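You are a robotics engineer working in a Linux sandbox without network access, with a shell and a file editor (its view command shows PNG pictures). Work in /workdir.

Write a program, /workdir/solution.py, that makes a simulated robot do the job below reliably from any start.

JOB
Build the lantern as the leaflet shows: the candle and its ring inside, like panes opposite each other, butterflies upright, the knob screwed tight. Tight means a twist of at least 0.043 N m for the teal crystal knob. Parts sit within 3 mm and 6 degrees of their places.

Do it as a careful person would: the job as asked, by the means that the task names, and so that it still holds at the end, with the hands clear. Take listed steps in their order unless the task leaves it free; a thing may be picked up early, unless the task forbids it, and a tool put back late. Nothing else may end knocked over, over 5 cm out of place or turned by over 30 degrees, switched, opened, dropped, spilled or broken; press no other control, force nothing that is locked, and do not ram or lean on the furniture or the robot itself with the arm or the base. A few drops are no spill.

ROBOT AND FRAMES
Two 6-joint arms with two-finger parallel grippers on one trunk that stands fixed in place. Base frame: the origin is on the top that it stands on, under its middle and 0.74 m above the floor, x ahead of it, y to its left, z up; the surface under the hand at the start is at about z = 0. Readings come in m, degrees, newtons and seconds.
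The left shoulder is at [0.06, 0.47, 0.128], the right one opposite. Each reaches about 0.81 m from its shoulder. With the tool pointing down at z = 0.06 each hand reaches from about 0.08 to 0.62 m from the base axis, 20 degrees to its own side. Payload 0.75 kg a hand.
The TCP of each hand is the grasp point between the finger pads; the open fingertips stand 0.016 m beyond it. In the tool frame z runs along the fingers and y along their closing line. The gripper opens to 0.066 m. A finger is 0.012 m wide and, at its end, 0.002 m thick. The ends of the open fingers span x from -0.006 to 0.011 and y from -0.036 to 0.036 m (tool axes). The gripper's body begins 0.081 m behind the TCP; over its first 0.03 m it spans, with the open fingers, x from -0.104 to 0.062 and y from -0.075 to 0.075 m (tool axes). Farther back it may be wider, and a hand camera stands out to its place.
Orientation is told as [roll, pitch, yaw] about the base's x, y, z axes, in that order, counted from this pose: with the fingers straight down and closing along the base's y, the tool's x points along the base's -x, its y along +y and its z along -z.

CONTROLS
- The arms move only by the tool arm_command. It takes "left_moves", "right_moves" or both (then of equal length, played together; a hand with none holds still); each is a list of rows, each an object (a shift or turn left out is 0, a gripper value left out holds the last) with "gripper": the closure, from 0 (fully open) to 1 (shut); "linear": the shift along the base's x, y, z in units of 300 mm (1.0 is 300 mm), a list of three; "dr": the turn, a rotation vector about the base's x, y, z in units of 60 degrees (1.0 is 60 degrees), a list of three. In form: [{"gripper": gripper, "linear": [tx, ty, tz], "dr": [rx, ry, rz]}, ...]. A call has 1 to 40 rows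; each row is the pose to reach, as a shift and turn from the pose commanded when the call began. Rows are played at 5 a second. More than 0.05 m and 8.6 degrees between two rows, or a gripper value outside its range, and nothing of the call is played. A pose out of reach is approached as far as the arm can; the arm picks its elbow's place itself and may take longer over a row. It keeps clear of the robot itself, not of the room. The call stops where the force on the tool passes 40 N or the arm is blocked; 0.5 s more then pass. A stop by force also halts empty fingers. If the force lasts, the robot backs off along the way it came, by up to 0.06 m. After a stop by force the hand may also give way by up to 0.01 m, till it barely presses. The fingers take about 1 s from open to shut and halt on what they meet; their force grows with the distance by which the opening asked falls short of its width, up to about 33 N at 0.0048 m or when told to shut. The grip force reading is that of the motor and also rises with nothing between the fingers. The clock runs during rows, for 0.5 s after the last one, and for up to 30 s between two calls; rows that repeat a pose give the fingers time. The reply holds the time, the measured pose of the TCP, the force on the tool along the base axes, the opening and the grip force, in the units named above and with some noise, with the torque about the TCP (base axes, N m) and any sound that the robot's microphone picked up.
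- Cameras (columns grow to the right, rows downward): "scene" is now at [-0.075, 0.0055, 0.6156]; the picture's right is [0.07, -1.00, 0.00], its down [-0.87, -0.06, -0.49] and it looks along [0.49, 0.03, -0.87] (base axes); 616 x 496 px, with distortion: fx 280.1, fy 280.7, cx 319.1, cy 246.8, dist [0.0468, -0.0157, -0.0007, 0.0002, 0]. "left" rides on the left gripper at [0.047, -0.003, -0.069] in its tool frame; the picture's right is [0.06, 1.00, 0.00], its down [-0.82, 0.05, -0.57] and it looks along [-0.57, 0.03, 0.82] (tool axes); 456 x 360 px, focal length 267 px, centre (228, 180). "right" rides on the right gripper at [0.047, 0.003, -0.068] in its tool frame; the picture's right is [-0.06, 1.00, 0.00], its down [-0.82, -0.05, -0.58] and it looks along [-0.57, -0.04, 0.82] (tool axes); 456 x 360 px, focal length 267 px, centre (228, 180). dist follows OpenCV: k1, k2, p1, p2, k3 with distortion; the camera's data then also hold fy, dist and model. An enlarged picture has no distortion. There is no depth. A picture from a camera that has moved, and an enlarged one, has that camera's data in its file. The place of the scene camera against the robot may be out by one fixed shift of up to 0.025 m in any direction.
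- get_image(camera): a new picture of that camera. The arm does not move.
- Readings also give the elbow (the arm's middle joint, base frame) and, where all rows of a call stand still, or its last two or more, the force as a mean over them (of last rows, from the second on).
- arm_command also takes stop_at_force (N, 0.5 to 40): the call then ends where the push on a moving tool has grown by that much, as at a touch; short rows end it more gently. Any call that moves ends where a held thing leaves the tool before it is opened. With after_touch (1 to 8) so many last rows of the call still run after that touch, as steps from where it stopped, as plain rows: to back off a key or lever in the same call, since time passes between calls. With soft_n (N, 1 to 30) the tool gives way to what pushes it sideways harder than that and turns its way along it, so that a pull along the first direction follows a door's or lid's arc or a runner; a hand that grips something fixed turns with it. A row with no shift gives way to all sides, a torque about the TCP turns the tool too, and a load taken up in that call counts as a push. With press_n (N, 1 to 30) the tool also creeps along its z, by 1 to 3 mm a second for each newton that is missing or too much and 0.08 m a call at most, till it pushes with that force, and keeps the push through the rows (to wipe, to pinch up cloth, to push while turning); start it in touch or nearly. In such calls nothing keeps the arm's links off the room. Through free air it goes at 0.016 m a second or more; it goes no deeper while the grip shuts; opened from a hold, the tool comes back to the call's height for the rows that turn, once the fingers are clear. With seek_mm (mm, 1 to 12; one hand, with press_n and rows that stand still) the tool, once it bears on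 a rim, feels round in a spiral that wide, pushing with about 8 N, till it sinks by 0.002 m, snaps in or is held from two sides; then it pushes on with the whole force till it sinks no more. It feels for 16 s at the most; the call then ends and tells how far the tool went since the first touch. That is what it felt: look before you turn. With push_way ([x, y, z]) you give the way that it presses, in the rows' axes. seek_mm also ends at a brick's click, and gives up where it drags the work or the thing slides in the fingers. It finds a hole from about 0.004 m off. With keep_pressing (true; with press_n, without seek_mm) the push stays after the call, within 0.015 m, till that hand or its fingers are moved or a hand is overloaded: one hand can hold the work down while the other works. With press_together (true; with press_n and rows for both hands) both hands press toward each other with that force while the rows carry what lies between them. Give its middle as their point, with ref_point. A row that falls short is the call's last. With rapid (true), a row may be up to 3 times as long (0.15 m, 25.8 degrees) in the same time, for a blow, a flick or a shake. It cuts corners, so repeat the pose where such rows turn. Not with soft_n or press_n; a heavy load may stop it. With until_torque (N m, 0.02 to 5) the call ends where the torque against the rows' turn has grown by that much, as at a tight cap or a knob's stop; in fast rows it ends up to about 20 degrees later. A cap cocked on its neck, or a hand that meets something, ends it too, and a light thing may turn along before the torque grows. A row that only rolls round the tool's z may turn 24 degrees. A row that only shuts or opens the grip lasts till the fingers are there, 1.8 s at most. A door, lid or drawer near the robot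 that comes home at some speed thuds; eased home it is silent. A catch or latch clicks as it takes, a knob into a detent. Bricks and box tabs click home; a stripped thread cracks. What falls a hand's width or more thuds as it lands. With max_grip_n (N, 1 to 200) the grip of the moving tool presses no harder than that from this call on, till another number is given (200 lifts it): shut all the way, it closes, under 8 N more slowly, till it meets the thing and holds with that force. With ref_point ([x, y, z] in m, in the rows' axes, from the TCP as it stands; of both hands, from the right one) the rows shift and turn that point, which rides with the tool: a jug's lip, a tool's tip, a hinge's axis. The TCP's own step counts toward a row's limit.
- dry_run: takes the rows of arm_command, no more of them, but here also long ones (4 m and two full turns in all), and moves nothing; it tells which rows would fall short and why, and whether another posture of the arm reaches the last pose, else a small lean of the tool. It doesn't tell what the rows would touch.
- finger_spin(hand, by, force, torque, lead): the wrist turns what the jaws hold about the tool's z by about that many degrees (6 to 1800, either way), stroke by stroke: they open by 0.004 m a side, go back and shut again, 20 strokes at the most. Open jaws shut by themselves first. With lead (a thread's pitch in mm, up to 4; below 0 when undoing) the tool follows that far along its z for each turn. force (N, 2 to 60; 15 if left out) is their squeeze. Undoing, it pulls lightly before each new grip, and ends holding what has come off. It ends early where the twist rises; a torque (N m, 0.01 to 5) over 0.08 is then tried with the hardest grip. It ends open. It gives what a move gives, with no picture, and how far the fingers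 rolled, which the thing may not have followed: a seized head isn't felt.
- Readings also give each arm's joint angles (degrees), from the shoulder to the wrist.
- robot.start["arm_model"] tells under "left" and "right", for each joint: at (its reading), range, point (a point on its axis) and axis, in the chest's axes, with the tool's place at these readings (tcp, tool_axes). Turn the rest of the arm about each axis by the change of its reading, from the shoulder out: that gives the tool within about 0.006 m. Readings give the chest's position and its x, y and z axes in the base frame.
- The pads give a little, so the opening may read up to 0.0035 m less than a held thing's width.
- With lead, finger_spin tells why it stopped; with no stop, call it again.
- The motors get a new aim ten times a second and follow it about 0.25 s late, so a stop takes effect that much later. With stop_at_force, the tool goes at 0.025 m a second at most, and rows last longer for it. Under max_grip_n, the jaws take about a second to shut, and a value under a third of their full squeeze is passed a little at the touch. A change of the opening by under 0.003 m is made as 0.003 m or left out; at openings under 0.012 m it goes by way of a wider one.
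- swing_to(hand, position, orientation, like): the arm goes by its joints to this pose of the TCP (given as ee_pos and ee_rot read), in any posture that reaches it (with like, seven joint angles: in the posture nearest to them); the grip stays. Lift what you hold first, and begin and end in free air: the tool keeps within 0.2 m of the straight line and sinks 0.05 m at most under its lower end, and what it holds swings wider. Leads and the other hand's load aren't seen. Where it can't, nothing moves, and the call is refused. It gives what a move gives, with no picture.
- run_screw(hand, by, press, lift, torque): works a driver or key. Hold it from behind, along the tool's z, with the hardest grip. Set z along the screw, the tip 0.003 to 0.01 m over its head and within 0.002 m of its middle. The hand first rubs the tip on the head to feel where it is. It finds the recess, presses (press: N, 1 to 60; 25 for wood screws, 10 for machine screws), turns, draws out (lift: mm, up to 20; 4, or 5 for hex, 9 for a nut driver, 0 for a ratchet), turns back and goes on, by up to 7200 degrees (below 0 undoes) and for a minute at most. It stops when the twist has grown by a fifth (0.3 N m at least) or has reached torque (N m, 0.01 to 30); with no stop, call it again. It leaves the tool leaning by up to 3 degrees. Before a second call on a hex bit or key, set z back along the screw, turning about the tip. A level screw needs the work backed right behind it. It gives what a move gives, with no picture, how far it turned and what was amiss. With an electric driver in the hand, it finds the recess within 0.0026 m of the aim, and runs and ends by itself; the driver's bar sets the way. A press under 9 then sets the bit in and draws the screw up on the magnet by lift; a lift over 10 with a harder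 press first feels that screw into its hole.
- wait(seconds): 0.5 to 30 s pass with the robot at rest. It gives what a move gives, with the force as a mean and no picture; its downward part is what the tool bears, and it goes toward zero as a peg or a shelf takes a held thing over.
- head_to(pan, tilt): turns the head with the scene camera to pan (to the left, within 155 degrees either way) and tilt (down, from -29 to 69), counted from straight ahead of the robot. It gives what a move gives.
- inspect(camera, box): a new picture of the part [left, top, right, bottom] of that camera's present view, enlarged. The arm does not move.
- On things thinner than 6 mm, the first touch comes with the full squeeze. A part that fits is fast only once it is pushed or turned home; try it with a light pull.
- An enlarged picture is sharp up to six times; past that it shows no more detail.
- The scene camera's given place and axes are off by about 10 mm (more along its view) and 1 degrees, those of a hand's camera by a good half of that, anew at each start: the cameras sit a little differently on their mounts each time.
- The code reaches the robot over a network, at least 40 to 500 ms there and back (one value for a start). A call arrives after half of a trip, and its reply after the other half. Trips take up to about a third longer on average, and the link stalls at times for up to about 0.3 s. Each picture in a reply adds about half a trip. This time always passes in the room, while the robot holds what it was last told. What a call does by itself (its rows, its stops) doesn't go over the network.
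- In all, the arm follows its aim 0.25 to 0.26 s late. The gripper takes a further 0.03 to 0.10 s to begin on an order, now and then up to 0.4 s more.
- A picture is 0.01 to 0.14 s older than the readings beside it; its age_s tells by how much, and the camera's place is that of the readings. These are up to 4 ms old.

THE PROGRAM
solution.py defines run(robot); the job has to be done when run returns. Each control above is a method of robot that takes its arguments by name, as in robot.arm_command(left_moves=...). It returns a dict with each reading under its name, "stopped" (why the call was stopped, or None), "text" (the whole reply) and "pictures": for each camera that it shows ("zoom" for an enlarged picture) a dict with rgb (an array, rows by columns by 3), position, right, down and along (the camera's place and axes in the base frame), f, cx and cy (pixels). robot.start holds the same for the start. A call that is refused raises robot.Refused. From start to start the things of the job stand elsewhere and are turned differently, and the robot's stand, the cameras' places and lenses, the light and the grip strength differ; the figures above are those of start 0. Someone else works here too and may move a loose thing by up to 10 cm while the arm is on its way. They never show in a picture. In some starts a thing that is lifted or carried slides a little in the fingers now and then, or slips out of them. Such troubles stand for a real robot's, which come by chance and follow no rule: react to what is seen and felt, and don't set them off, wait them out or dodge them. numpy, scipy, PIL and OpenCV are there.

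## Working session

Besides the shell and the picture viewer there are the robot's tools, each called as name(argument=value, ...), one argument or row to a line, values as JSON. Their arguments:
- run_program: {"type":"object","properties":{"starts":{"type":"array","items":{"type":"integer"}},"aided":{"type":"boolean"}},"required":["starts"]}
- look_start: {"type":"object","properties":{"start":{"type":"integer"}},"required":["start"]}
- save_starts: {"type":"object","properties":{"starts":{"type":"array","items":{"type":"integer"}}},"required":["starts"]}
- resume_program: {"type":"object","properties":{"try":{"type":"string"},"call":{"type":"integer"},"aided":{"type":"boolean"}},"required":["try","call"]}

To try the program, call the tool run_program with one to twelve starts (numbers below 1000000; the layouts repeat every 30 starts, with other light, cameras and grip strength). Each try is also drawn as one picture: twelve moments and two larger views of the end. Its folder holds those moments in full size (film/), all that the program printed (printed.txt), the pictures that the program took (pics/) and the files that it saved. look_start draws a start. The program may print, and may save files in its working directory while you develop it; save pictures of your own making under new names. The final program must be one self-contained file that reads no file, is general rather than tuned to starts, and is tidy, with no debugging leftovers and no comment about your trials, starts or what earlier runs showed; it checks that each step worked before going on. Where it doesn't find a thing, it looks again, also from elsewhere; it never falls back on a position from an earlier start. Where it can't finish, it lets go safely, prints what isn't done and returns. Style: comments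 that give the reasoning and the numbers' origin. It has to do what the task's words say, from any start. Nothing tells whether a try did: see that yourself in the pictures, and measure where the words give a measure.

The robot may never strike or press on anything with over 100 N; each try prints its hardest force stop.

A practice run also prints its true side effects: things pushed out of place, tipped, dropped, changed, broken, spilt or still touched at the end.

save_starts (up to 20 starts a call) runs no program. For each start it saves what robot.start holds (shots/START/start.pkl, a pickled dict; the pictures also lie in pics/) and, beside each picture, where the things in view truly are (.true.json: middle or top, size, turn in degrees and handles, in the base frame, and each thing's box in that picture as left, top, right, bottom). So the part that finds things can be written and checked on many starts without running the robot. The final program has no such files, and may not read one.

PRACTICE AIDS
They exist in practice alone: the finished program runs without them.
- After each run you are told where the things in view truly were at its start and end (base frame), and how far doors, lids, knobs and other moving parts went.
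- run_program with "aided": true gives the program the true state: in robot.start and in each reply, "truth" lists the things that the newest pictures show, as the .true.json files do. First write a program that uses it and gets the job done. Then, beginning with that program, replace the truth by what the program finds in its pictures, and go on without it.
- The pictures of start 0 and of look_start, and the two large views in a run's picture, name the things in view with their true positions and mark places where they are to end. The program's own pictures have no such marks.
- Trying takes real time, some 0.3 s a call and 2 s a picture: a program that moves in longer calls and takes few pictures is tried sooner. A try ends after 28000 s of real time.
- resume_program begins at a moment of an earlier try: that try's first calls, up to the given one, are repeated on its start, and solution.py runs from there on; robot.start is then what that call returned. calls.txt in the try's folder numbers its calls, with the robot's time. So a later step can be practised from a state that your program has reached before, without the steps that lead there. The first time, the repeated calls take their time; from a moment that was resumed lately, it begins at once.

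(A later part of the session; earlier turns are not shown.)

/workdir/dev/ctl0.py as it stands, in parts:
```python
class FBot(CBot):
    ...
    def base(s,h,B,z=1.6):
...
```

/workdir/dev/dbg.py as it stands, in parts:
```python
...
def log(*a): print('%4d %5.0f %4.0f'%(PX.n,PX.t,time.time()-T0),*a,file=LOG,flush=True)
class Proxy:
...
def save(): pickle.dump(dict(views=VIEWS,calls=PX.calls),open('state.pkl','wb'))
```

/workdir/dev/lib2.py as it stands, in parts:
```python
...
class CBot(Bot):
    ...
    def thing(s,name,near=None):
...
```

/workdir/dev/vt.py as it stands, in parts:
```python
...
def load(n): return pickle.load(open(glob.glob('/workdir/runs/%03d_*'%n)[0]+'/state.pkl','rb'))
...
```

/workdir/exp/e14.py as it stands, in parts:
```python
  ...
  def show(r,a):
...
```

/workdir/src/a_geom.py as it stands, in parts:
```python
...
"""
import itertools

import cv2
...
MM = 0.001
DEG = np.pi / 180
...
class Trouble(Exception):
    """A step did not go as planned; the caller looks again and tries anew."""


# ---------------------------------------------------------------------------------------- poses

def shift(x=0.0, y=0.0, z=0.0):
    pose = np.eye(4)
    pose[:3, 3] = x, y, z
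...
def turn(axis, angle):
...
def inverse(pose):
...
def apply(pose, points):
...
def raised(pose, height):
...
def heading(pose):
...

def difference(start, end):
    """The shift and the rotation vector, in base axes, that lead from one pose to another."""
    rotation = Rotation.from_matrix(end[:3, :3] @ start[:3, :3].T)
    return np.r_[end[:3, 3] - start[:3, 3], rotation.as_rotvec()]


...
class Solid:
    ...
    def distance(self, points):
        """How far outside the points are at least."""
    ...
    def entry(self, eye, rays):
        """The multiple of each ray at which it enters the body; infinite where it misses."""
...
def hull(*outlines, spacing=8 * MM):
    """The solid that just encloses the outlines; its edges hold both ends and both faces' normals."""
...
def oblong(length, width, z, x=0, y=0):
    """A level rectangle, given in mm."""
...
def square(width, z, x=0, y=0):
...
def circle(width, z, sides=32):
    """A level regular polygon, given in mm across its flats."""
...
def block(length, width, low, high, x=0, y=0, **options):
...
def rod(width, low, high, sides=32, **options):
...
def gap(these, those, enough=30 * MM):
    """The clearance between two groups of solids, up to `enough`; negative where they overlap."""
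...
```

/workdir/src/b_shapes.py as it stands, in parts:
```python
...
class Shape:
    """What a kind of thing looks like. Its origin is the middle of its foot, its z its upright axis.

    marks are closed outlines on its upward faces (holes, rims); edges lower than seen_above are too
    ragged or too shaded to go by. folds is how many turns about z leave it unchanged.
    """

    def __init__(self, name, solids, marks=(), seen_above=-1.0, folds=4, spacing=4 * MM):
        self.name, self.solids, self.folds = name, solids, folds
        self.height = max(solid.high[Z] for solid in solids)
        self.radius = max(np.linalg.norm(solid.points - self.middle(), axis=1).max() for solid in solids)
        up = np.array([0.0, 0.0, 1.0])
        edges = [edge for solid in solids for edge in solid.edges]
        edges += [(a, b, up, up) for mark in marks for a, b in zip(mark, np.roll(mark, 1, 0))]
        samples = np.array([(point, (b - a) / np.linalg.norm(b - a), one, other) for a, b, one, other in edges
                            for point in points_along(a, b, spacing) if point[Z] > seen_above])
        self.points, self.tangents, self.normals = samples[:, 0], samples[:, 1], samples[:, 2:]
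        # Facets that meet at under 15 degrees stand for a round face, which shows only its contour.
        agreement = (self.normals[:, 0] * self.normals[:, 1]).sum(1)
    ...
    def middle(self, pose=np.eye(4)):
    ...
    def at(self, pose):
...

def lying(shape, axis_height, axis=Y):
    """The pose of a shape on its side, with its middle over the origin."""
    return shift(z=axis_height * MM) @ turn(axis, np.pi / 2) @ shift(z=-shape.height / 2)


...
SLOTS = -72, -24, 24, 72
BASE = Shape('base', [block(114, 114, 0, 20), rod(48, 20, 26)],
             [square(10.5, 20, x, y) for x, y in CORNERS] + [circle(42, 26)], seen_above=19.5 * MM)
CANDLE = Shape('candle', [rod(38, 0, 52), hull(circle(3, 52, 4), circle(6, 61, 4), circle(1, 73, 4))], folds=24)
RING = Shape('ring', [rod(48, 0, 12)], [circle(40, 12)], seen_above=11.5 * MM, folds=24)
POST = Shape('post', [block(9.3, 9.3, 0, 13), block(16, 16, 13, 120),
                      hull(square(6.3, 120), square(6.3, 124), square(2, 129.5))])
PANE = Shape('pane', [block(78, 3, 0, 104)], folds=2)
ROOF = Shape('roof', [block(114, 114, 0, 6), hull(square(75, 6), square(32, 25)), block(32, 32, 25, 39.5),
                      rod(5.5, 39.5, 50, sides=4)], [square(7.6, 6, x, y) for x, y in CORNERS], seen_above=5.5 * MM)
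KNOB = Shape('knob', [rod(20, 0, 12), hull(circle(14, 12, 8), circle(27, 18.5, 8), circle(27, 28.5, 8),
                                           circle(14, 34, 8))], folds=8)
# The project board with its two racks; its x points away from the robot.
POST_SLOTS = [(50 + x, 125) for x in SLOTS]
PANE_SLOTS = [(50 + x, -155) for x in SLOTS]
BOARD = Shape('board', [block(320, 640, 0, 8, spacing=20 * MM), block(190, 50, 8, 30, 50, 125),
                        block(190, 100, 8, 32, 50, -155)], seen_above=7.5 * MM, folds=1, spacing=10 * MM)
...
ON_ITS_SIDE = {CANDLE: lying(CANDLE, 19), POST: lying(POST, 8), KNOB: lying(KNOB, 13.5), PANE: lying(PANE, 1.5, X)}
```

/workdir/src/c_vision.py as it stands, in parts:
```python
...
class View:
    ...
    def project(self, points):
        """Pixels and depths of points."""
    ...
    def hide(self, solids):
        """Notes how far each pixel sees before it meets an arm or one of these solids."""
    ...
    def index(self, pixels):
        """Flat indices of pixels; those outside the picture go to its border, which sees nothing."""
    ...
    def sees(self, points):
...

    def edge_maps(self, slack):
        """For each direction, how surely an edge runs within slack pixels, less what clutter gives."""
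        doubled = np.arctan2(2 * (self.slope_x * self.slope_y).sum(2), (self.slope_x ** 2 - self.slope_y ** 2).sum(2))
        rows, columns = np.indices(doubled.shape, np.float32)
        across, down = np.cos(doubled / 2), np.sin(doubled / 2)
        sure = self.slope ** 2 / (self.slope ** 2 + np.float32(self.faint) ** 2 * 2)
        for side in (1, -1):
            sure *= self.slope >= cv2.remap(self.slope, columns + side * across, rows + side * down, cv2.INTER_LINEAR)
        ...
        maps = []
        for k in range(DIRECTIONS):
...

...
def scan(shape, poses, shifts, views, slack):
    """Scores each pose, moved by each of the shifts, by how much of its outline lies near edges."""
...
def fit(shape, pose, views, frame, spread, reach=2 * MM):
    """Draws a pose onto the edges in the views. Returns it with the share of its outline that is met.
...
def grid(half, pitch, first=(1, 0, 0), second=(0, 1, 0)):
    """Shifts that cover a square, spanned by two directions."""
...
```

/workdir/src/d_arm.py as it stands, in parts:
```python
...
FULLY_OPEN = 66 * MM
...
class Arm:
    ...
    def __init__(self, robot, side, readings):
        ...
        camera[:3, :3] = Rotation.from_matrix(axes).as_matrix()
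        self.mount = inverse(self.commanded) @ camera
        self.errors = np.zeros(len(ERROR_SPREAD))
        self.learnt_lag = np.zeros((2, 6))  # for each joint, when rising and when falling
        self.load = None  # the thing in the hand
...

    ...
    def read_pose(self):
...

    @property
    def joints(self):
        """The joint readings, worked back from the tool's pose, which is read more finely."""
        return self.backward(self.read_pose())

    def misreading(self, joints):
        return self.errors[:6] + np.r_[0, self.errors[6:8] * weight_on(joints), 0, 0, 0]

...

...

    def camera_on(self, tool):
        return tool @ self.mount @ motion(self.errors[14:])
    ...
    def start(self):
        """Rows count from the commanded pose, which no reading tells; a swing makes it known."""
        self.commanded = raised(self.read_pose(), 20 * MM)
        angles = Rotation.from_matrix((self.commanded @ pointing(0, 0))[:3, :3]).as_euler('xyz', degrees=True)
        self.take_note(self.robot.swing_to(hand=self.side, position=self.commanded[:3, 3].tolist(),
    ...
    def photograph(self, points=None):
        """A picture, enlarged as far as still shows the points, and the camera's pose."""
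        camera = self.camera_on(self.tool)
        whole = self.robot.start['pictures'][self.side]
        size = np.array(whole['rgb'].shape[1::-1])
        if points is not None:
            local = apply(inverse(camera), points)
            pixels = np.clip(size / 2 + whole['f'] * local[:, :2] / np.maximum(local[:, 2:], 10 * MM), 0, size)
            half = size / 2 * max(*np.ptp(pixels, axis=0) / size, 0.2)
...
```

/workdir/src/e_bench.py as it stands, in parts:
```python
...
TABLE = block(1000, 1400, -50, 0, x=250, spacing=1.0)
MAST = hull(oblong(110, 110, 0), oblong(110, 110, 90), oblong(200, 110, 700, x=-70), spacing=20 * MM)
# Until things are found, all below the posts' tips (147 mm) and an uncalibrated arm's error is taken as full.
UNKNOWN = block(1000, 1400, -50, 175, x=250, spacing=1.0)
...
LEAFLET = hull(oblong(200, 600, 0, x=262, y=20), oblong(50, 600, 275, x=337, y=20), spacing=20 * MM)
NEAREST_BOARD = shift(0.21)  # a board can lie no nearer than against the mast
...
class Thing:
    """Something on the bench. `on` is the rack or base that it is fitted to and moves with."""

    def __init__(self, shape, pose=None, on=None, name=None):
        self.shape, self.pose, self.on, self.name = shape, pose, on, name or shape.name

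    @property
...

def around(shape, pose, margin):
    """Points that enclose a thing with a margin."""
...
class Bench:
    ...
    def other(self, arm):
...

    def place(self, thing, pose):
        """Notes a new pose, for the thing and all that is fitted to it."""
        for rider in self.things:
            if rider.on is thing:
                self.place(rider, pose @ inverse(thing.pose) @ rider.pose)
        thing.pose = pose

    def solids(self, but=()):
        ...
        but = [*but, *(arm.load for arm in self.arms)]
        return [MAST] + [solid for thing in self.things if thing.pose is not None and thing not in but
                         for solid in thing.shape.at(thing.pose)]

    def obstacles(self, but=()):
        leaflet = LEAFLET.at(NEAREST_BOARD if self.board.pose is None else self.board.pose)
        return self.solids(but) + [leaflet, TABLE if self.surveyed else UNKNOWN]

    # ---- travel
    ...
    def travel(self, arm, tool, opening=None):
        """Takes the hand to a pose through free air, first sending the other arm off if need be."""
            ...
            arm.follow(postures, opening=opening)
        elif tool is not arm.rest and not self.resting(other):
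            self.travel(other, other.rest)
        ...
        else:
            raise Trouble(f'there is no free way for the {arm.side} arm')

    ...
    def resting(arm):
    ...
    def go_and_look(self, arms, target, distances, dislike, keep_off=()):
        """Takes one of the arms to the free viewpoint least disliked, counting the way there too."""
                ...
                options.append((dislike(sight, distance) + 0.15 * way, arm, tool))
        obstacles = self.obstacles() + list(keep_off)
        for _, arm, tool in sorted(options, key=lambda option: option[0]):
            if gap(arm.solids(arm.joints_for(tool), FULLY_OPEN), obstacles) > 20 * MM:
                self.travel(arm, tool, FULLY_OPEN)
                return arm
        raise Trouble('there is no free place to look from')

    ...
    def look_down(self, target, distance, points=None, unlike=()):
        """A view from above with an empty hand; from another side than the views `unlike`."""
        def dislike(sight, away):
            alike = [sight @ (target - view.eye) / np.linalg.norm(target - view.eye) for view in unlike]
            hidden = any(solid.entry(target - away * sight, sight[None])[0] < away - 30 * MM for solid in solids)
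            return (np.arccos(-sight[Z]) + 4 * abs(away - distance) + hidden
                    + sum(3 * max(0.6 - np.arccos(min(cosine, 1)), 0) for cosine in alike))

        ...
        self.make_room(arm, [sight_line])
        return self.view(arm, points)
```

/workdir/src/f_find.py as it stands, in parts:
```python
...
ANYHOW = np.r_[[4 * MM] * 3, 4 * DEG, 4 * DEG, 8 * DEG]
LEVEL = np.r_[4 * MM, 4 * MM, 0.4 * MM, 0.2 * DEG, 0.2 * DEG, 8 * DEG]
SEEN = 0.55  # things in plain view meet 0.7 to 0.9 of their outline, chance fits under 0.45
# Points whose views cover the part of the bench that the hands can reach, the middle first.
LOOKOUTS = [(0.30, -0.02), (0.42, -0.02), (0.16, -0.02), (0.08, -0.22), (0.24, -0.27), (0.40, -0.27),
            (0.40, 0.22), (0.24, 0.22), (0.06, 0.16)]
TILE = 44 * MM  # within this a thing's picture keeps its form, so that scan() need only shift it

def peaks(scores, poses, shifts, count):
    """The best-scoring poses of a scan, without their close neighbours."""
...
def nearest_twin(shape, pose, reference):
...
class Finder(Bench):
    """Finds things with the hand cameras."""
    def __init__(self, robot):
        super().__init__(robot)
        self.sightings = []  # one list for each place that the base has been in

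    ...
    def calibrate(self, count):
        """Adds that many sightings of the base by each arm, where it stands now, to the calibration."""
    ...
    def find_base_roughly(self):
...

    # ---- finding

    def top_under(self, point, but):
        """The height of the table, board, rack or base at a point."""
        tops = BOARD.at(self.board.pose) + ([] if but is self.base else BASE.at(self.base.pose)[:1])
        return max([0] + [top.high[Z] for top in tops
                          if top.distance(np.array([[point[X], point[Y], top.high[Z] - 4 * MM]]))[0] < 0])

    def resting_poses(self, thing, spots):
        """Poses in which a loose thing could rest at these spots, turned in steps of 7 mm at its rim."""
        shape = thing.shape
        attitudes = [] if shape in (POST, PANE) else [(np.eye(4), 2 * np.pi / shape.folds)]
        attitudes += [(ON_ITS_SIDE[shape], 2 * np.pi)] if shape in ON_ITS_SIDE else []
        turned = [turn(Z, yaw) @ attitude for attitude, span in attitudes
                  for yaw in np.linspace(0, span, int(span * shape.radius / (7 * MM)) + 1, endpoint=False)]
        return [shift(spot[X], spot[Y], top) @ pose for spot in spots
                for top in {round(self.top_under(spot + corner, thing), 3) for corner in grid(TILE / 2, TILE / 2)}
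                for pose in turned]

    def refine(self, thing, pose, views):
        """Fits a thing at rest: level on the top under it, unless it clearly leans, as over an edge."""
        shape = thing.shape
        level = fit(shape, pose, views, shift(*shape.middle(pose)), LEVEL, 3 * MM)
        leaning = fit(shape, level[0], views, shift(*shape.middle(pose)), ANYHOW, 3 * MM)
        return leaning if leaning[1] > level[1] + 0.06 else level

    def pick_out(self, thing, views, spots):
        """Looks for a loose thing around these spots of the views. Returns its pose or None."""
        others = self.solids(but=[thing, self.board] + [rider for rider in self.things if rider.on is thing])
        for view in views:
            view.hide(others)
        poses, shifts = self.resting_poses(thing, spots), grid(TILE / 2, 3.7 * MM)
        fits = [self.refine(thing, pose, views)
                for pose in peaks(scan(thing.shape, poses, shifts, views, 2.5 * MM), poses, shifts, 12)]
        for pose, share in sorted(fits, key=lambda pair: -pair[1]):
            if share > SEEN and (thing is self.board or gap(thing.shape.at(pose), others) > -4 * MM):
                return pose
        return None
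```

```bash
cd /workdir && python - <<'E'
p='src/b_shapes.py'; s=open(p).read()
s=s.replace('''    marks are closed outlines on its upward faces (holes, rims); edges lower than seen_above are too
    ragged or too shaded to go by. folds is how many turns about z leave it unchanged.
    """

    def __init__(self, name, solids, marks=(), seen_above=-1.0, folds=4, spacing=4 * MM):
        self.name, self.solids, self.folds = name, solids, folds
''','''    marks are closed outlines on its upward faces (holes, rims); edges lower than seen_above are too
    ragged or too shaded to go by. folds is how many turns about z leave it unchanged. colour is a
    test that the pixels of the swatch points pass.
    """

    def __init__(self, name, solids, marks=(), seen_above=-1.0, folds=4, spacing=4 * MM, colour=None, swatch=None):
        self.name, self.solids, self.folds, self.colour, self.swatch = name, solids, folds, colour, swatch
''')
s=s.replace('''def lying(shape''','''def teal(rgb):
    """Red is a third of green and blue in the teal glass, nine tenths in the green board."""
    return rgb[..., 0] + 10.0 < 0.7 * rgb[..., 1:].min(-1)


def pale(rgb):
    """Blue is nine tenths of red in the cream wax, two thirds in wood."""
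    return rgb.min(-1) > np.maximum(0.78 * rgb.max(-1), 105)


def lying(shape''')
s=s.replace('''circle(1, 73, 4))], folds=24)''','''circle(1, 73, 4))], folds=24,
               colour=pale, swatch=circle(20, 46, 8))''')
s=s.replace('''square(2, 129.5))])''','''square(2, 129.5))],
             [square(4, 120, x, y) for x in (6, -6) for y in (6, -6)])''')
s=s.replace('''PANE = Shape('pane', [block(78, 3, 0, 104)], folds=2)''','''PANE = Shape('pane', [block(78, 3, 0, 104)], folds=2, swatch=np.mgrid[-30:31:10, :1, 86:99:6].reshape(3, -1).T * MM)''')
s=s.replace('''circle(14, 34, 8))], folds=8)''','''circle(14, 34, 8))], folds=8, colour=teal, swatch=circle(10, 25, 8))''')
open(p,'w').write(s)

p='src/c_vision.py'; s=open(p).read()
s=s.replace('''    def edge_maps(self''','''    def colours(self, points):
        """The colours at those of the points that are in view."""
        return self.rgb.reshape(-1, 3)[self.index(self.project(points[self.sees(points)])[0])]

    def edge_maps(self''')
open(p,'w').write(s)

p='src/d_arm.py'; s=open(p).read()
s=s.replace('''        self.commanded = raised(self.read_pose(), 20 * MM)
''','''        self.commanded = shift(-20 * MM, 30 * MM * self.sign, 15 * MM) @ self.read_pose()
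''')
s=s.replace('''        self.mount = inverse(self.commanded) @ camera
''','''        self.mount = inverse(self.commanded) @ camera
        self.focal_length, self.picture_size = picture['f'], np.array(picture['rgb'].shape[1::-1])
''')
s=s.replace('''        camera = self.camera_on(self.tool)
        whole = self.robot.start['pictures'][self.side]
        size = np.array(whole['rgb'].shape[1::-1])
''','''        camera, size = self.camera_on(self.tool), self.picture_size
''').replace("whole['f'] * local","self.focal_length * local")
s=s.replace('''    def camera_on(self, tool):''','''    @property
    def held(self):
        """The pose of the load."""
        return self.tool @ self.in_hand

    def camera_on(self, tool):''')
open(p,'w').write(s)

p='src/e_bench.py'; s=open(p).read()
s=s.replace('''        self.shape, self.pose, self.on, self.name = shape, pose, on, name or shape.name
''','''        self.shape, self.pose, self.on, self.name = shape, pose, on, shape.name
        self.lost = False  # whether it has turned out not to be at its pose
''').replace("pose=None, on=None, name=None","pose=None, on=None")
s=s.replace('''def around(''','''class Group:
    """Things that move as one. Its pose is how they have moved from where they are noted."""

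    def __init__(self, things):
        self.things = things

    def edges(self, pose, eye):
        return map(np.vstack, zip(*(thing.shape.edges(pose @ thing.pose, eye) for thing in self.things)))


def around(''')
s=s.replace('''MAST = hull(oblong(110, 110, 0), oblong(110, 110, 90), oblong(200, 110, 700, x=-70), spacing=20 * MM)
''','''MAST = hull(circle(100, 0, 8), circle(100, 90, 8), oblong(200, 100, 700, x=-70), spacing=20 * MM)
FEET = [rod(210, 0, 130, sides=8, spacing=20 * MM).at(shift(0.06, y)) for y in (0.47, -0.47)]
''')
s=s.replace('''        return [MAST] + [solid for thing in self.things if thing.pose is not None and thing not in but
                         for solid in thing.shape.at(thing.pose)]

    def obstacles(self, but=()):
        leaflet = LEAFLET.at(NEAREST_BOARD if self.board.pose is None else self.board.pose)
        return self.solids(but) + [leaflet, TABLE if self.surveyed else UNKNOWN]
''','''        known = [thing for thing in self.things if thing.pose is not None and not thing.lost and thing not in but]
        return [MAST, *FEET] + [solid for thing in known for solid in thing.shape.at(thing.pose)]

    def leaflet(self):
        return LEAFLET.at(NEAREST_BOARD if self.board.pose is None else self.board.pose)

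    def obstacles(self, but=()):
        return self.solids(but) + [self.leaflet(), TABLE if self.surveyed else UNKNOWN]
''')
s=s.replace('''        for rider in self.things:
            if rider.on is thing:
                self.place(rider, pose @ inverse(thing.pose) @ rider.pose)
        thing.pose = pose
''','''        for rider in self.riders(thing):
            rider.pose = pose @ inverse(thing.pose) @ rider.pose
        thing.pose, thing.lost = pose, False
''').replace('''    def place(self''','''    def riders(self, thing):
        return [rider for rider in self.things if rider.on is thing]

    def place(self''')
s=s.replace('''                self.travel(arm, tool, FULLY_OPEN)
                return arm
''','''                with contextlib.suppress(NoWay):
                    self.travel(arm, tool, FULLY_OPEN)
                    return arm
''')
s=s.replace("elif tool is not arm.rest and not self.resting(other):","elif tool is not arm.rest and not self.resting(other) and not other.load:")
s=s.replace("raise Trouble(f'there is no free way","raise NoWay(f'there is no free way")
s=s.replace("        obstacles = self.obstacles() + list(keep_off)\n","        obstacles = self.obstacles() + list(keep_off)\n")
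s=s.replace('''        return self.view(arm, points)
''','''        return self.view(arm, points)

    def look_across(self, arm, key_points, points, keep_off, unlike=()):
        """A view, from the side and past the other hand, of the key points of its work."""
        def dislike(sight, away):
            eye = target - away * sight
            hidden = np.min([solid.entry(eye, key_points - eye) for solid in solids], axis=0) < 0.97
            return (2 * hidden.mean() + abs(np.arcsin(-sight[Z]) - 25 * DEG) + 3 * away
                    + 2 * sum(max(60 * DEG - angle_between(sight, target - view.eye), 0) for view in unlike))

        target, solids = key_points.mean(0), self.solids() + self.other(arm).solids()
        self.go_and_look([arm], target, (0.22, 0.27, 0.33), dislike, keep_off)
        return self.view(arm, points)
''')
s=s.replace('''            alike = [sight @ (target - view.eye) / np.linalg.norm(target - view.eye) for view in unlike]
''','').replace("sum(3 * max(0.6 - np.arccos(min(cosine, 1)), 0) for cosine in alike))","3 * sum(max(35 * DEG - angle_between(sight, target - view.eye), 0) for view in unlike))")
open(p,'w').write(s)

p='src/a_geom.py'; s=open(p).read()
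s=s.replace("import itertools\n","import collections\nimport contextlib\nimport itertools\n")
s=s.replace('''tries anew."""

''','''tries anew."""


class NoWay(Trouble):
    """No plan was found, so nothing has moved."""

''')
s=s.replace('''def difference(''','''def angle_between(a, b):
    return np.arctan2(np.linalg.norm(np.cross(a, b)), np.dot(a, b))


def difference(''')
open(p,'w').write(s)

p='src/f_find.py'; s=open(p).read()
a=s.index("    # ---- finding")
s=s[:a]+'''    # ---- finding

    def candidates(self, thing, views, centre, reach):
        """Poses within reach of a point at which the views may show a loose thing, the likeliest first."""
        def shows(spot):
            colours = np.vstack([view.colours(spot + shifts + (0, 0, z * MM)) for view in views for z in (20, 55)])
            return shape.colour(colours).sum() > 8 if shape.colour else len(colours)

        def levels(spot):
            over = [top.high[Z] * (top.distance(spot + shifts + (0, 0, top.high[Z] - 4 * MM)) < 0) for top in tops]
            return np.unique(np.max(over, axis=0))

        shape = thing.shape
        others = self.screen(thing, views)
        tops = BOARD.at(self.board.pose) + ([] if thing is self.base else BASE.at(self.base.pose)[:1])
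        # A large thing is sought in steps twice as coarse. Turns go by two steps at its rim.
        tile = TILE * (2 if shape.radius > 60 * MM else 1)
        pitch, shifts = tile / 12, grid(tile / 2, tile / 12)
        attitudes = [] if shape in (POST, PANE) else [(np.eye(4), 2 * np.pi / shape.folds)]
        attitudes += [(ON_ITS_SIDE[shape], 2 * np.pi)] if shape in ON_ITS_SIDE else []
        turned = [turn(Z, yaw) @ attitude for attitude, span in attitudes
                  for yaw in np.linspace(0, span, int(span * shape.radius / (2 * pitch)) + 1, endpoint=False)]
        poses = [shift(spot[X], spot[Y], level) @ pose for spot in centre * (1, 1, 0) + grid(reach, tile)
                 if shows(spot) for level in levels(spot) for pose in turned]
        if not poses:
            return []
        fits = [self.refine(shape, pose, views)
                for pose in peaks(scan(shape, poses, shifts, views, 0.7 * pitch), poses, shifts, 16)]
        return [pose for pose, share in sorted(fits, key=lambda pair: -pair[1])
                if share > 0.75 * SEEN and gap(shape.at(pose), others) > -4 * MM]

    def screen(self, thing, views):
        """Lets all other things hide what lies behind them in the views; returns their solids."""
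        others = self.solids(but=[thing, *self.riders(thing)])
        for view in views:
            view.hide(others + [self.leaflet()])
        return others

    @staticmethod
    def refine(shape, pose, views):
        """Fits a thing at rest: level on the top under it, unless it clearly leans, as over an edge."""
        level = fit(shape, pose, views, shift(*shape.middle(pose)), LEVEL, 3 * MM)
        leaning = fit(shape, level[0], views, shift(*shape.middle(pose)), ANYHOW, 3 * MM)
        pose, share = leaning if leaning[1] > level[1] + 0.06 else level
        if shape.colour:
            passed = shape.colour(np.vstack([view.colours(apply(pose, shape.swatch)) for view in views]))
            share *= min(1, 2 * passed.sum() / (len(passed) + 1))
        return pose, share

    def confirm(self, thing, views, centre, reach):
        """Looks closely, from two sides, at what the views suggest. Tells whether the thing was found."""
        shape = thing.shape
        for guess in self.candidates(thing, views, centre, reach)[:3]:
            close = []
            for _ in range(2):
                close.append(self.look_down(shape.middle(guess), 0.27, around(shape, guess, 25 * MM), close))
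            for pose in self.candidates(thing, close, shape.middle(guess), 0)[:1]:
                pose, share = self.refine(shape, pose, close)
                if share > SEEN:
                    self.place(thing, pose if thing.pose is None else nearest_twin(shape, pose, thing.pose))
                    return True
        return False

    def overview(self):
        """Views of the whole bench; no two rounds are alike, so the fingers hide other places."""
        return [self.look_down(np.r_[spot + self.chance.uniform(-25, 25, 2) * MM, 0], 0.33) for spot in LOOKOUTS]

    def find_board(self, views):
        """Finds the board, which faces the robot, and so the posts and panes in its racks."""
        for view in views:
            view.hide(self.solids())
        poses = [shift(*(BENCH_MIDDLE + tile)) @ turn(Z, yaw * DEG)
                 for tile in grid(4 * TILE, 2 * TILE) for yaw in np.arange(-21, 22, 1.5)]
        shifts = grid(TILE, 7 * MM)
        pose, share = max((fit(BOARD, pose, views, shift(*pose[:3, 3]), LEVEL * (1, 1, 0, 0, 0, 1), 5 * MM)
                           for pose in peaks(scan(BOARD, poses, shifts, views, 5 * MM), poses, shifts, 4)),
                          key=lambda pair: pair[1])
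        if share < 0.75 * SEEN:  # the panes and posts, not yet known, hide a part of the racks
            raise Trouble('the board is nowhere to be seen')
        self.board.pose = pose
        for post, (x, y) in zip(self.posts, POST_SLOTS):
            post.pose, post.on = pose @ shift(x * MM, y * MM, 17 * MM), self.board
        for pane, (x, y) in zip(self.panes, PANE_SLOTS):
            pane.pose, pane.on = pose @ shift(x * MM, y * MM, 14 * MM) @ turn(Z, np.pi / 2), self.board
        self.sort_panes(views)

    def sort_panes(self, views):
        """Names the panes: above its butterfly a pane is grey, so the two least red there are the teal ones."""
        def redness(pane):
            colours = np.vstack([view.colours(apply(pane.pose, PANE.swatch)) for view in views
                                 if abs(apply(inverse(pane.pose), view.eye)[Y]) > 60 * MM] + [np.empty((0, 3))])
            if not len(colours):
                raise Trouble('the face of a pane was not in view')
            return np.median(colours[:, 0] / (colours[:, 1] + 1.0))

        for view in views:
            view.hide(self.solids())
        self.panes.sort(key=redness)
        for k, pane in enumerate(self.panes):
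            pane.name = 'teal pane' if k < 2 else 'butterfly pane'

    def survey(self):
        """Finds whatever has not been found yet."""
        views = self.overview()
        if self.panes[0].name == PANE.name:
            self.find_board(views)
        missing = [thing.name for thing in (self.roof, self.candle, self.ring, self.knob)
                   if thing.pose is None and not self.confirm(thing, views, BENCH_MIDDLE, BENCH_REACH)]
        if missing:
            raise Trouble('not seen: ' + ', '.join(missing))
        self.surveyed = True

    def search(self, thing):
        """Finds a lost thing: first around its last place, then anywhere."""
        views = []
        for _ in range(3):
            views.append(self.look_down(thing.middle * (1, 1, 0), 0.33, unlike=views))
        if not (self.confirm(thing, views, thing.middle, 0.15)
                or self.confirm(thing, self.overview(), BENCH_MIDDLE, BENCH_REACH)):
            raise Trouble(f'the {thing.name} is nowhere to be seen')
'''
s=s.replace('''        self.sightings = []  #''','''        self.candle, self.ring, self.roof, self.knob = (Thing(shape) for shape in (CANDLE, RING, ROOF, KNOB))
        self.posts, self.panes = ([Thing(shape) for _ in SLOTS] for shape in (POST, PANE))
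        self.things += [self.candle, self.ring, *self.posts, *self.panes, self.roof, self.knob]
        self.sightings = []  #''')
s=s.replace('''LOOKOUTS = [(0.30, -0.02), (0.42, -0.02), (0.16, -0.02), (0.08, -0.22), (0.24, -0.27), (0.40, -0.27),
            (0.40, 0.22), (0.24, 0.22), (0.06, 0.16)]
''','''LOOKOUTS = [(0.30, -0.02), (0.42, -0.10), (0.40, -0.33), (0.27, -0.37), (0.16, -0.28), (0.07, -0.20), (0.18, -0.12),
            (0.16, 0.05), (0.04, 0.18), (0.16, 0.22), (0.28, 0.30), (0.40, 0.22)]
BENCH_MIDDLE, BENCH_REACH = np.array([0.27, 0, 0]), 0.48
''')
open(p,'w').write(s)
E
cat > exp/s2.py <<'E'
def wrap(cls,name,show):
    f=getattr(cls,name)
    def g(*a,**k):
        t=time.time()
        try: r=f(*a,**k)
        except Trouble as e: log(name,'TROUBLE',e); raise
        log(name,show(r,*a,**k),'%.1fs'%(time.time()-t)); return r
    setattr(cls,name,g)
wrap(Finder,'candidates',lambda r,s,t,v,*a:(t.name,[x.id for x in v][:2],[(t.shape.middle(p)*1e3,round(float(s.refine(t.shape,p,v)[1]),2)) for p in r[:4]]))
wrap(Finder,'confirm',lambda r,s,t,*a:(t.name,r,r and (t.middle*1e3,angle_between(t.pose[:3,2],(0,0,1))/DEG)))
wrap(Finder,'adjust',lambda r,s,*a:r)
wrap(Finder,'find_board',lambda r,s,*a:(s.board.pose[:3,3]*1e3,heading(s.board.pose)/DEG,[(p.name,int(p.pose[0,3]*1e3)) for p in s.panes]))
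def run(robot):
  global PX
  PX=Proxy(robot); b=Finder(PX)
  try:
    for a in b.arms: a.start()
    b.find_base_roughly(); log('base',b.base.middle)
    b.calibrate(7); log('cal',b.base.middle*1e3,heading(b.base.pose)/DEG)
    for i in range(3):
        try: b.survey(); break
        except Trouble as e: log('TROUBLE',e)
    log('done')
  finally: save()
E
./mk.sh src/[a-f]_*.py dev/dbg.py exp/s2.py; python -c "import solution" && rm log.txt
```

```text
(no output)
```

run_program(
  starts=[35,36,38,40,42,43,48,56],
  aided=true,
)

```text
start 35: the program ran to its end; ended at 310 s after 122 calls; force stops 0; side effects: none; picture: runs/029_start35/film.png
truly, at the start (base frame, m): lantern base middle [0.346, -0.035, 0.021], turned -43.0 degrees; cream votive candle middle [0.145, 0.094, 0.045], turned 103.0 degrees; gold candle ring middle [0.12, -0.191, 0.014], turned 120.0 degrees; lantern post middle [0.251, 0.09, 0.082], turned -90.0 degrees; butterfly pane middle [0.249, -0.19, 0.066], turned -90.0 degrees; lantern post middle [0.299, 0.09, 0.082], turned -90.0 degrees; teal pane middle [0.345, -0.19, 0.066], turned -90.0 degrees; lantern post middle [0.347, 0.09, 0.082], turned -90.0 degrees; butterfly pane middle [0.297, -0.19, 0.066], turned -90.0 degrees; lantern post middle [0.395, 0.09, 0.082], turned -90.0 degrees; teal pane middle [0.393, -0.19, 0.066], turned -90.0 degrees; lantern roof middle [0.295, 0.237, 0.033], turned 71.0 degrees; teal crystal knob middle [0.226, -0.378, 0.013], turned -52.0 degrees; post rack middle [0.323, 0.09, 0.019], turned -90.0 degrees; green project board middle [0.273, -0.035, 0.004], turned -90.0 degrees; pane rack middle [0.323, -0.19, 0.02], turned -90.0 degrees
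truly, at the end (base frame, m): lantern base middle [0.346, -0.035, 0.021], turned -43.0 degrees; cream votive candle middle [0.145, 0.094, 0.045], turned 103.0 degrees; gold candle ring middle [0.12, -0.191, 0.014], turned 120.0 degrees; lantern post middle [0.251, 0.09, 0.082], turned -90.0 degrees; butterfly pane middle [0.249, -0.19, 0.066], turned -90.0 degrees; lantern post middle [0.299, 0.09, 0.082], turned -90.0 degrees; teal pane middle [0.345, -0.19, 0.066], turned -90.0 degrees; lantern post middle [0.347, 0.09, 0.082], turned -90.0 degrees; butterfly pane middle [0.297, -0.19, 0.066], turned -90.0 degrees; lantern post middle [0.395, 0.09, 0.082], turned -90.0 degrees; teal pane middle [0.393, -0.19, 0.066], turned -90.0 degrees; lantern roof middle [0.295, 0.237, 0.033], turned 71.0 degrees; teal crystal knob middle [0.226, -0.378, 0.013], turned -52.0 degrees; pane rack middle [0.323, -0.19, 0.02], turned -90.0 degrees; post rack middle [0.323, 0.09, 0.019], turned -90.0 degrees; green project board middle [0.273, -0.035, 0.004], turned -90.0 degrees

start 36: the program ran to its end; ended at 296 s after 116 calls; force stops 0; side effects: none; picture: runs/029_start36/film.png
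truly, at the start (base frame, m): lantern base middle [0.301, -0.018, 0.021], turned -96.0 degrees; cream votive candle middle [0.143, 0.113, 0.045], turned -9.0 degrees; gold candle ring middle [0.145, -0.045, 0.014], turned -23.0 degrees; lantern post middle [0.201, 0.09, 0.082], turned -90.0 degrees; butterfly pane middle [0.199, -0.19, 0.066], turned -90.0 degrees; lantern post middle [0.249, 0.09, 0.082], turned -90.0 degrees; teal pane middle [0.295, -0.19, 0.066], turned -90.0 degrees; lantern post middle [0.297, 0.09, 0.082], turned -90.0 degrees; butterfly pane middle [0.247, -0.19, 0.066], turned -90.0 degrees; lantern post middle [0.345, 0.09, 0.082], turned -90.0 degrees; teal pane middle [0.343, -0.19, 0.066], turned -90.0 degrees; lantern roof middle [0.262, 0.301, 0.032], turned 165.0 degrees; teal crystal knob middle [0.144, -0.26, 0.022], turned -130.0 degrees; leaflet middle [0.499, 0.067, 0.133], turned -90.0 degrees; post rack middle [0.273, 0.09, 0.019], turned -90.0 degrees; pane rack middle [0.273, -0.19, 0.02], turned -90.0 degrees
truly, at the end (base frame, m): lantern base middle [0.301, -0.018, 0.021], turned -96.0 degrees; cream votive candle middle [0.143, 0.113, 0.045], turned -9.0 degrees; gold candle ring middle [0.145, -0.045, 0.014], turned -23.0 degrees; lantern post middle [0.201, 0.09, 0.082], turned -90.0 degrees; butterfly pane middle [0.199, -0.19, 0.066], turned -90.0 degrees; lantern post middle [0.249, 0.09, 0.082], turned -90.0 degrees; teal pane middle [0.295, -0.19, 0.066], turned -90.0 degrees; lantern post middle [0.297, 0.09, 0.082], turned -90.0 degrees; butterfly pane middle [0.247, -0.19, 0.066], turned -90.0 degrees; lantern post middle [0.345, 0.09, 0.082], turned -90.0 degrees; teal pane middle [0.343, -0.19,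 0.066], turned -90.0 degrees; lantern roof middle [0.262, 0.301, 0.032], turned 165.0 degrees; teal crystal knob middle [0.144, -0.26, 0.022], turned -130.0 degrees; leaflet middle [0.499, 0.067, 0.133], turned -90.0 degrees; pane rack middle [0.273, -0.19, 0.02], turned -90.0 degrees; post rack middle [0.273, 0.09, 0.019], turned -90.0 degrees

start 38: the program ran to its end; ended at 204 s after 90 calls; force stops 0; side effects: none; picture: runs/029_start38/film.png
truly, at the start (base frame, m): lantern base middle [0.314, -0.042, 0.021], turned 136.0 degrees; cream votive candle middle [0.093, 0.05, 0.037], turned -55.0 degrees; gold candle ring middle [0.153, -0.194, 0.014], turned -153.0 degrees; lantern post middle [0.251, 0.09, 0.082], turned -90.0 degrees; butterfly pane middle [0.249, -0.19, 0.066], turned -90.0 degrees; lantern post middle [0.299, 0.09, 0.082], turned -90.0 degrees; teal pane middle [0.345, -0.19, 0.066], turned -90.0 degrees; lantern post middle [0.347, 0.09, 0.082], turned -90.0 degrees; butterfly pane middle [0.297, -0.19, 0.066], turned -90.0 degrees; lantern post middle [0.395, 0.09, 0.082], turned -90.0 degrees; teal pane middle [0.393, -0.19, 0.066], turned -90.0 degrees; lantern roof middle [0.348, 0.272, 0.033], turned 36.0 degrees; teal crystal knob middle [0.262, -0.304, 0.022], turned -104.0 degrees; post rack middle [0.323, 0.09, 0.019], turned -90.0 degrees; pane rack middle [0.323, -0.19, 0.02], turned -90.0 degrees; green project board middle [0.273, -0.035, 0.004], turned -90.0 degrees
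truly, at the end (base frame, m): lantern base middle [0.314, -0.042, 0.021], turned 136.0 degrees; cream votive candle middle [0.093, 0.05, 0.037], turned -55.0 degrees; gold candle ring middle [0.153, -0.194, 0.014], turned -153.0 degrees; lantern post middle [0.251, 0.09, 0.082], turned -90.0 degrees; butterfly pane middle [0.249, -0.19, 0.066], turned -90.0 degrees; lantern post middle [0.299, 0.09, 0.082], turned -90.0 degrees; teal pane middle [0.345, -0.19, 0.066], turned -90.0 degrees; lantern post middle [0.347, 0.09, 0.082], turned -90.0 degrees; butterfly pane middle [0.297, -0.19, 0.066], turned -90.0 degrees; lantern post middle [0.395, 0.09, 0.082], turned -90.0 degrees; teal pane middle [0.393, -0.19, 0.066], turned -90.0 degrees; lantern roof middle [0.348, 0.272, 0.033], turned 36.0 degrees; teal crystal knob middle [0.262, -0.304, 0.022], turned -104.0 degrees; pane rack middle [0.323, -0.19, 0.02], turned -90.0 degrees; post rack middle [0.323, 0.09, 0.019], turned -90.0 degrees; green project board middle [0.273, -0.035, 0.004], turned -90.0 degrees

start 40: the program ran to its end; ended at 245 s after 111 calls; force stops 0; side effects: none; picture: runs/029_start40/film.png
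truly, at the start (base frame, m): lantern base middle [0.311, -0.04, 0.021], turned 178.0 degrees; cream votive candle middle [0.11, 0.149, 0.019], turned 92.0 degrees; gold candle ring middle [0.223, -0.216, 0.014], turned 165.0 degrees; lantern post middle [0.301, 0.09, 0.082], turned -90.0 degrees; butterfly pane middle [0.299, -0.19, 0.066], turned -90.0 degrees; lantern post middle [0.349, 0.09, 0.082], turned -90.0 degrees; teal pane middle [0.395, -0.19, 0.066], turned -90.0 degrees; lantern post middle [0.397, 0.09, 0.082], turned -90.0 degrees; butterfly pane middle [0.347, -0.19, 0.066], turned -90.0 degrees; lantern post middle [0.445, 0.09, 0.082], turned -90.0 degrees; teal pane middle [0.443, -0.19, 0.066], turned -90.0 degrees; lantern roof middle [0.375, 0.277, 0.033], turned 73.0 degrees; teal crystal knob middle [0.337, -0.317, 0.022], turned 130.0 degrees; post rack middle [0.373, 0.09, 0.019], turned -90.0 degrees; green project board middle [0.323, -0.035, 0.004], turned -90.0 degrees; pane rack middle [0.373, -0.19, 0.02], turned -90.0 degrees
truly, at the end (base frame, m): lantern base middle [0.311, -0.04, 0.021], turned 178.0 degrees; cream votive candle middle [0.11, 0.149, 0.019], turned 92.0 degrees; gold candle ring middle [0.223, -0.216, 0.014], turned 165.0 degrees; lantern post middle [0.301, 0.09, 0.082], turned -90.0 degrees; butterfly pane middle [0.299, -0.19, 0.066], turned -90.0 degrees; lantern post middle [0.349, 0.09, 0.082], turned -90.0 degrees; teal pane middle [0.395, -0.19, 0.066], turned -90.0 degrees; lantern post middle [0.397, 0.09, 0.082], turned -90.0 degrees; butterfly pane middle [0.347, -0.19, 0.066], turned -90.0 degrees; lantern post middle [0.445, 0.09, 0.082], turned -90.0 degrees; teal pane middle [0.443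, -0.19, 0.066], turned -90.0 degrees; lantern roof middle [0.375, 0.277, 0.033], turned 73.0 degrees; teal crystal knob middle [0.337, -0.317, 0.022], turned 130.0 degrees; post rack middle [0.373, 0.09, 0.019], turned -90.0 degrees; pane rack middle [0.373, -0.19, 0.02], turned -90.0 degrees; leaflet middle [0.59, -0.035, 0.133], turned -90.0 degrees

start 42: the program ran to its end; ended at 189 s after 81 calls; force stops 0; side effects: none; picture: runs/029_start42/film.png
truly, at the start (base frame, m): lantern base middle [0.247, -0.047, 0.021], turned 103.0 degrees; cream votive candle middle [0.014, 0.174, 0.019], turned 85.0 degrees; gold candle ring middle [0.124, -0.235, 0.014], turned 86.0 degrees; lantern post middle [0.199, 0.101, 0.082], turned -90.0 degrees; butterfly pane middle [0.197, -0.179, 0.066], turned -90.0 degrees; lantern post middle [0.247, 0.101, 0.082], turned -90.0 degrees; teal pane middle [0.293, -0.179, 0.066], turned -90.0 degrees; lantern post middle [0.295, 0.101, 0.082], turned -90.0 degrees; butterfly pane middle [0.245, -0.179, 0.066], turned -90.0 degrees; lantern post middle [0.343, 0.101, 0.082], turned -90.0 degrees; teal pane middle [0.341, -0.179, 0.066], turned -90.0 degrees; lantern roof middle [0.239, 0.313, 0.032], turned -17.0 degrees; teal crystal knob middle [0.34, -0.297, 0.022], turned -84.0 degrees; post rack middle [0.271, 0.101, 0.019], turned -90.0 degrees; leaflet middle [0.49, -0.035, 0.133], turned -90.0 degrees; pane rack middle [0.271, -0.179, 0.02], turned -90.0 degrees
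truly, at the end (base frame, m): lantern base middle [0.247, -0.047, 0.021], turned 103.0 degrees; cream votive candle middle [0.014, 0.174, 0.019], turned 85.0 degrees; gold candle ring middle [0.124, -0.235, 0.014], turned 86.0 degrees; lantern post middle [0.199, 0.101, 0.082], turned -90.0 degrees; butterfly pane middle [0.197, -0.179, 0.066], turned -90.0 degrees; lantern post middle [0.247, 0.101, 0.082], turned -90.0 degrees; teal pane middle [0.293, -0.179, 0.066], turned -90.0 degrees; lantern post middle [0.295, 0.101, 0.082], turned -90.0 degrees; butterfly pane middle [0.245, -0.179, 0.066], turned -90.0 degrees; lantern post middle [0.343, 0.101, 0.082], turned -90.0 degrees; teal pane middle [0.341, -0.179, 0.066], turned -90.0 degrees; lantern roof middle [0.239, 0.313, 0.032], turned -17.0 degrees; teal crystal knob middle [0.34, -0.297, 0.022], turned -84.0 degrees; pane rack middle [0.271, -0.179, 0.02], turned -90.0 degrees; post rack middle [0.271, 0.101, 0.019], turned -90.0 degrees; leaflet middle [0.49, -0.035, 0.133], turned -90.0 degrees

start 43: the program ran to its end; ended at 276 s after 132 calls; force stops 0; side effects: none; picture: runs/029_start43/film.png
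truly, at the start (base frame, m): lantern base middle [0.46, -0.112, 0.021], turned -98.0 degrees; cream votive candle middle [0.104, -0.02, 0.037], turned 94.0 degrees; gold candle ring middle [0.223, -0.288, 0.014], turned 98.0 degrees; lantern post middle [0.351, 0.04, 0.082], turned -90.0 degrees; butterfly pane middle [0.349, -0.24, 0.066], turned -90.0 degrees; lantern post middle [0.399, 0.04, 0.082], turned -90.0 degrees; teal pane middle [0.445, -0.24, 0.066], turned -90.0 degrees; lantern post middle [0.447, 0.04, 0.082], turned -90.0 degrees; butterfly pane middle [0.397, -0.24, 0.066], turned -90.0 degrees; lantern post middle [0.495, 0.04, 0.082], turned -90.0 degrees; teal pane middle [0.493, -0.24, 0.066], turned -90.0 degrees; lantern roof middle [0.39, 0.246, 0.032], turned 67.0 degrees; teal crystal knob middle [0.394, -0.396, 0.022], turned 65.0 degrees; post rack middle [0.423, 0.04, 0.019], turned -90.0 degrees; green project board middle [0.373, -0.085, 0.004], turned -90.0 degrees; pane rack middle [0.423, -0.24, 0.02], turned -90.0 degrees
truly, at the end (base frame, m): lantern base middle [0.46, -0.112, 0.021], turned -98.0 degrees; cream votive candle middle [0.104, -0.02, 0.037], turned 94.0 degrees; gold candle ring middle [0.223, -0.288, 0.014], turned 98.0 degrees; lantern post middle [0.351, 0.04, 0.082], turned -90.0 degrees; butterfly pane middle [0.349, -0.24, 0.066], turned -90.0 degrees; lantern post middle [0.399, 0.04, 0.082], turned -90.0 degrees; teal pane middle [0.445, -0.24, 0.066], turned -90.0 degrees; lantern post middle [0.447, 0.04, 0.082], turned -90.0 degrees; butterfly pane middle [0.397, -0.24, 0.066], turned -90.0 degrees; lantern post middle [0.495, 0.04, 0.082], turned -90.0 degrees; teal pane middle [0.493, -0.24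, 0.066], turned -90.0 degrees; lantern roof middle [0.39, 0.246, 0.032], turned 67.0 degrees; teal crystal knob middle [0.394, -0.396, 0.022], turned 65.0 degrees; post rack middle [0.423, 0.04, 0.019], turned -90.0 degrees; pane rack middle [0.423, -0.24, 0.02], turned -90.0 degrees; green project board middle [0.373, -0.085, 0.004], turned -90.0 degrees

start 48: the program ran to its end; ended at 238 s after 84 calls; force stops 0; side effects: none; picture: runs/029_start48/film.png
truly, at the start (base frame, m): lantern base middle [0.257, -0.05, 0.021], turned 179.0 degrees; cream votive candle middle [0.09, 0.029, 0.045], turned 95.0 degrees; gold candle ring middle [0.077, -0.14, 0.014], turned 58.0 degrees; lantern post middle [0.201, 0.09, 0.082], turned -90.0 degrees; butterfly pane middle [0.199, -0.19, 0.066], turned -90.0 degrees; lantern post middle [0.249, 0.09, 0.082], turned -90.0 degrees; teal pane middle [0.295, -0.19, 0.066], turned -90.0 degrees; lantern post middle [0.297, 0.09, 0.082], turned -90.0 degrees; butterfly pane middle [0.247, -0.19, 0.066], turned -90.0 degrees; lantern post middle [0.345, 0.09, 0.082], turned -90.0 degrees; teal pane middle [0.343, -0.19, 0.066], turned -90.0 degrees; lantern roof middle [0.226, 0.257, 0.033], turned -107.0 degrees; teal crystal knob middle [0.152, -0.307, 0.022], turned -18.0 degrees; post rack middle [0.273, 0.09, 0.019], turned -90.0 degrees; leaflet middle [0.497, -0.04, 0.133], turned -89.0 degrees; green project board middle [0.223, -0.035, 0.004], turned -90.0 degrees
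truly, at the end (base frame, m): lantern base middle [0.257, -0.05, 0.021], turned 179.0 degrees; cream votive candle middle [0.09, 0.029, 0.045], turned 95.0 degrees; gold candle ring middle [0.077, -0.14, 0.014], turned 58.0 degrees; lantern post middle [0.201, 0.09, 0.082], turned -90.0 degrees; butterfly pane middle [0.199, -0.19, 0.066], turned -90.0 degrees; lantern post middle [0.249, 0.09, 0.082], turned -90.0 degrees; teal pane middle [0.295, -0.19, 0.066], turned -90.0 degrees; lantern post middle [0.297, 0.09, 0.082], turned -90.0 degrees; butterfly pane middle [0.247, -0.19, 0.066], turned -90.0 degrees; lantern post middle [0.345, 0.09, 0.082], turned -90.0 degrees; teal pane middle [0.343, -0.19, 0.066], turned -90.0 degrees; lantern roof middle [0.226, 0.257, 0.033], turned -107.0 degrees; teal crystal knob middle [0.152, -0.307, 0.022], turned -18.0 degrees; green project board middle [0.223, -0.035, 0.004], turned -90.0 degrees; post rack middle [0.273, 0.09, 0.019], turned -90.0 degrees; pane rack middle [0.273, -0.19, 0.02], turned -90.0 degrees

start 56: the program ran to its end; ended at 209 s after 88 calls; force stops 0; side effects: none; picture: runs/029_start56/film.png
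truly, at the start (base frame, m): lantern base middle [0.251, -0.022, 0.021], turned 70.0 degrees; cream votive candle middle [0.118, 0.08, 0.045], turned -90.0 degrees; gold candle ring middle [0.114, -0.233, 0.014], turned -26.0 degrees; lantern post middle [0.201, 0.09, 0.082], turned -90.0 degrees; butterfly pane middle [0.199, -0.19, 0.066], turned -90.0 degrees; lantern post middle [0.249, 0.09, 0.082], turned -90.0 degrees; teal pane middle [0.295, -0.19, 0.066], turned -90.0 degrees; lantern post middle [0.297, 0.09, 0.082], turned -90.0 degrees; butterfly pane middle [0.247, -0.19, 0.066], turned -90.0 degrees; lantern post middle [0.345, 0.09, 0.082], turned -90.0 degrees; teal pane middle [0.343, -0.19, 0.066], turned -90.0 degrees; lantern roof middle [0.2, 0.23, 0.033], turned 98.0 degrees; teal crystal knob middle [0.264, -0.367, 0.015], turned -123.0 degrees; post rack middle [0.273, 0.09, 0.019], turned -90.0 degrees; green project board middle [0.223, -0.035, 0.004], turned -90.0 degrees; leaflet middle [0.49, -0.035, 0.133], turned -90.0 degrees
truly, at the end (base frame, m): lantern base middle [0.251, -0.022, 0.021], turned 70.0 degrees; cream votive candle middle [0.118, 0.08, 0.045], turned -90.0 degrees; gold candle ring middle [0.114, -0.233, 0.014], turned -26.0 degrees; lantern post middle [0.201, 0.09, 0.082], turned -90.0 degrees; butterfly pane middle [0.199, -0.19, 0.066], turned -90.0 degrees; lantern post middle [0.249, 0.09, 0.082], turned -90.0 degrees; teal pane middle [0.295, -0.19, 0.066], turned -90.0 degrees; lantern post middle [0.297, 0.09, 0.082], turned -90.0 degrees; butterfly pane middle [0.247, -0.19, 0.066], turned -90.0 degrees; lantern post middle [0.345, 0.09, 0.082], turned -90.0 degrees; teal pane middle [0.343,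 -0.19, 0.066], turned -90.0 degrees; lantern roof middle [0.2, 0.23, 0.033], turned 98.0 degrees; teal crystal knob middle [0.264, -0.367, 0.015], turned -123.0 degrees; pane rack middle [0.273, -0.19, 0.02], turned -90.0 degrees; post rack middle [0.273, 0.09, 0.019], turned -90.0 degrees; leaflet middle [0.49, -0.035, 0.133], turned -90.0 degrees
```

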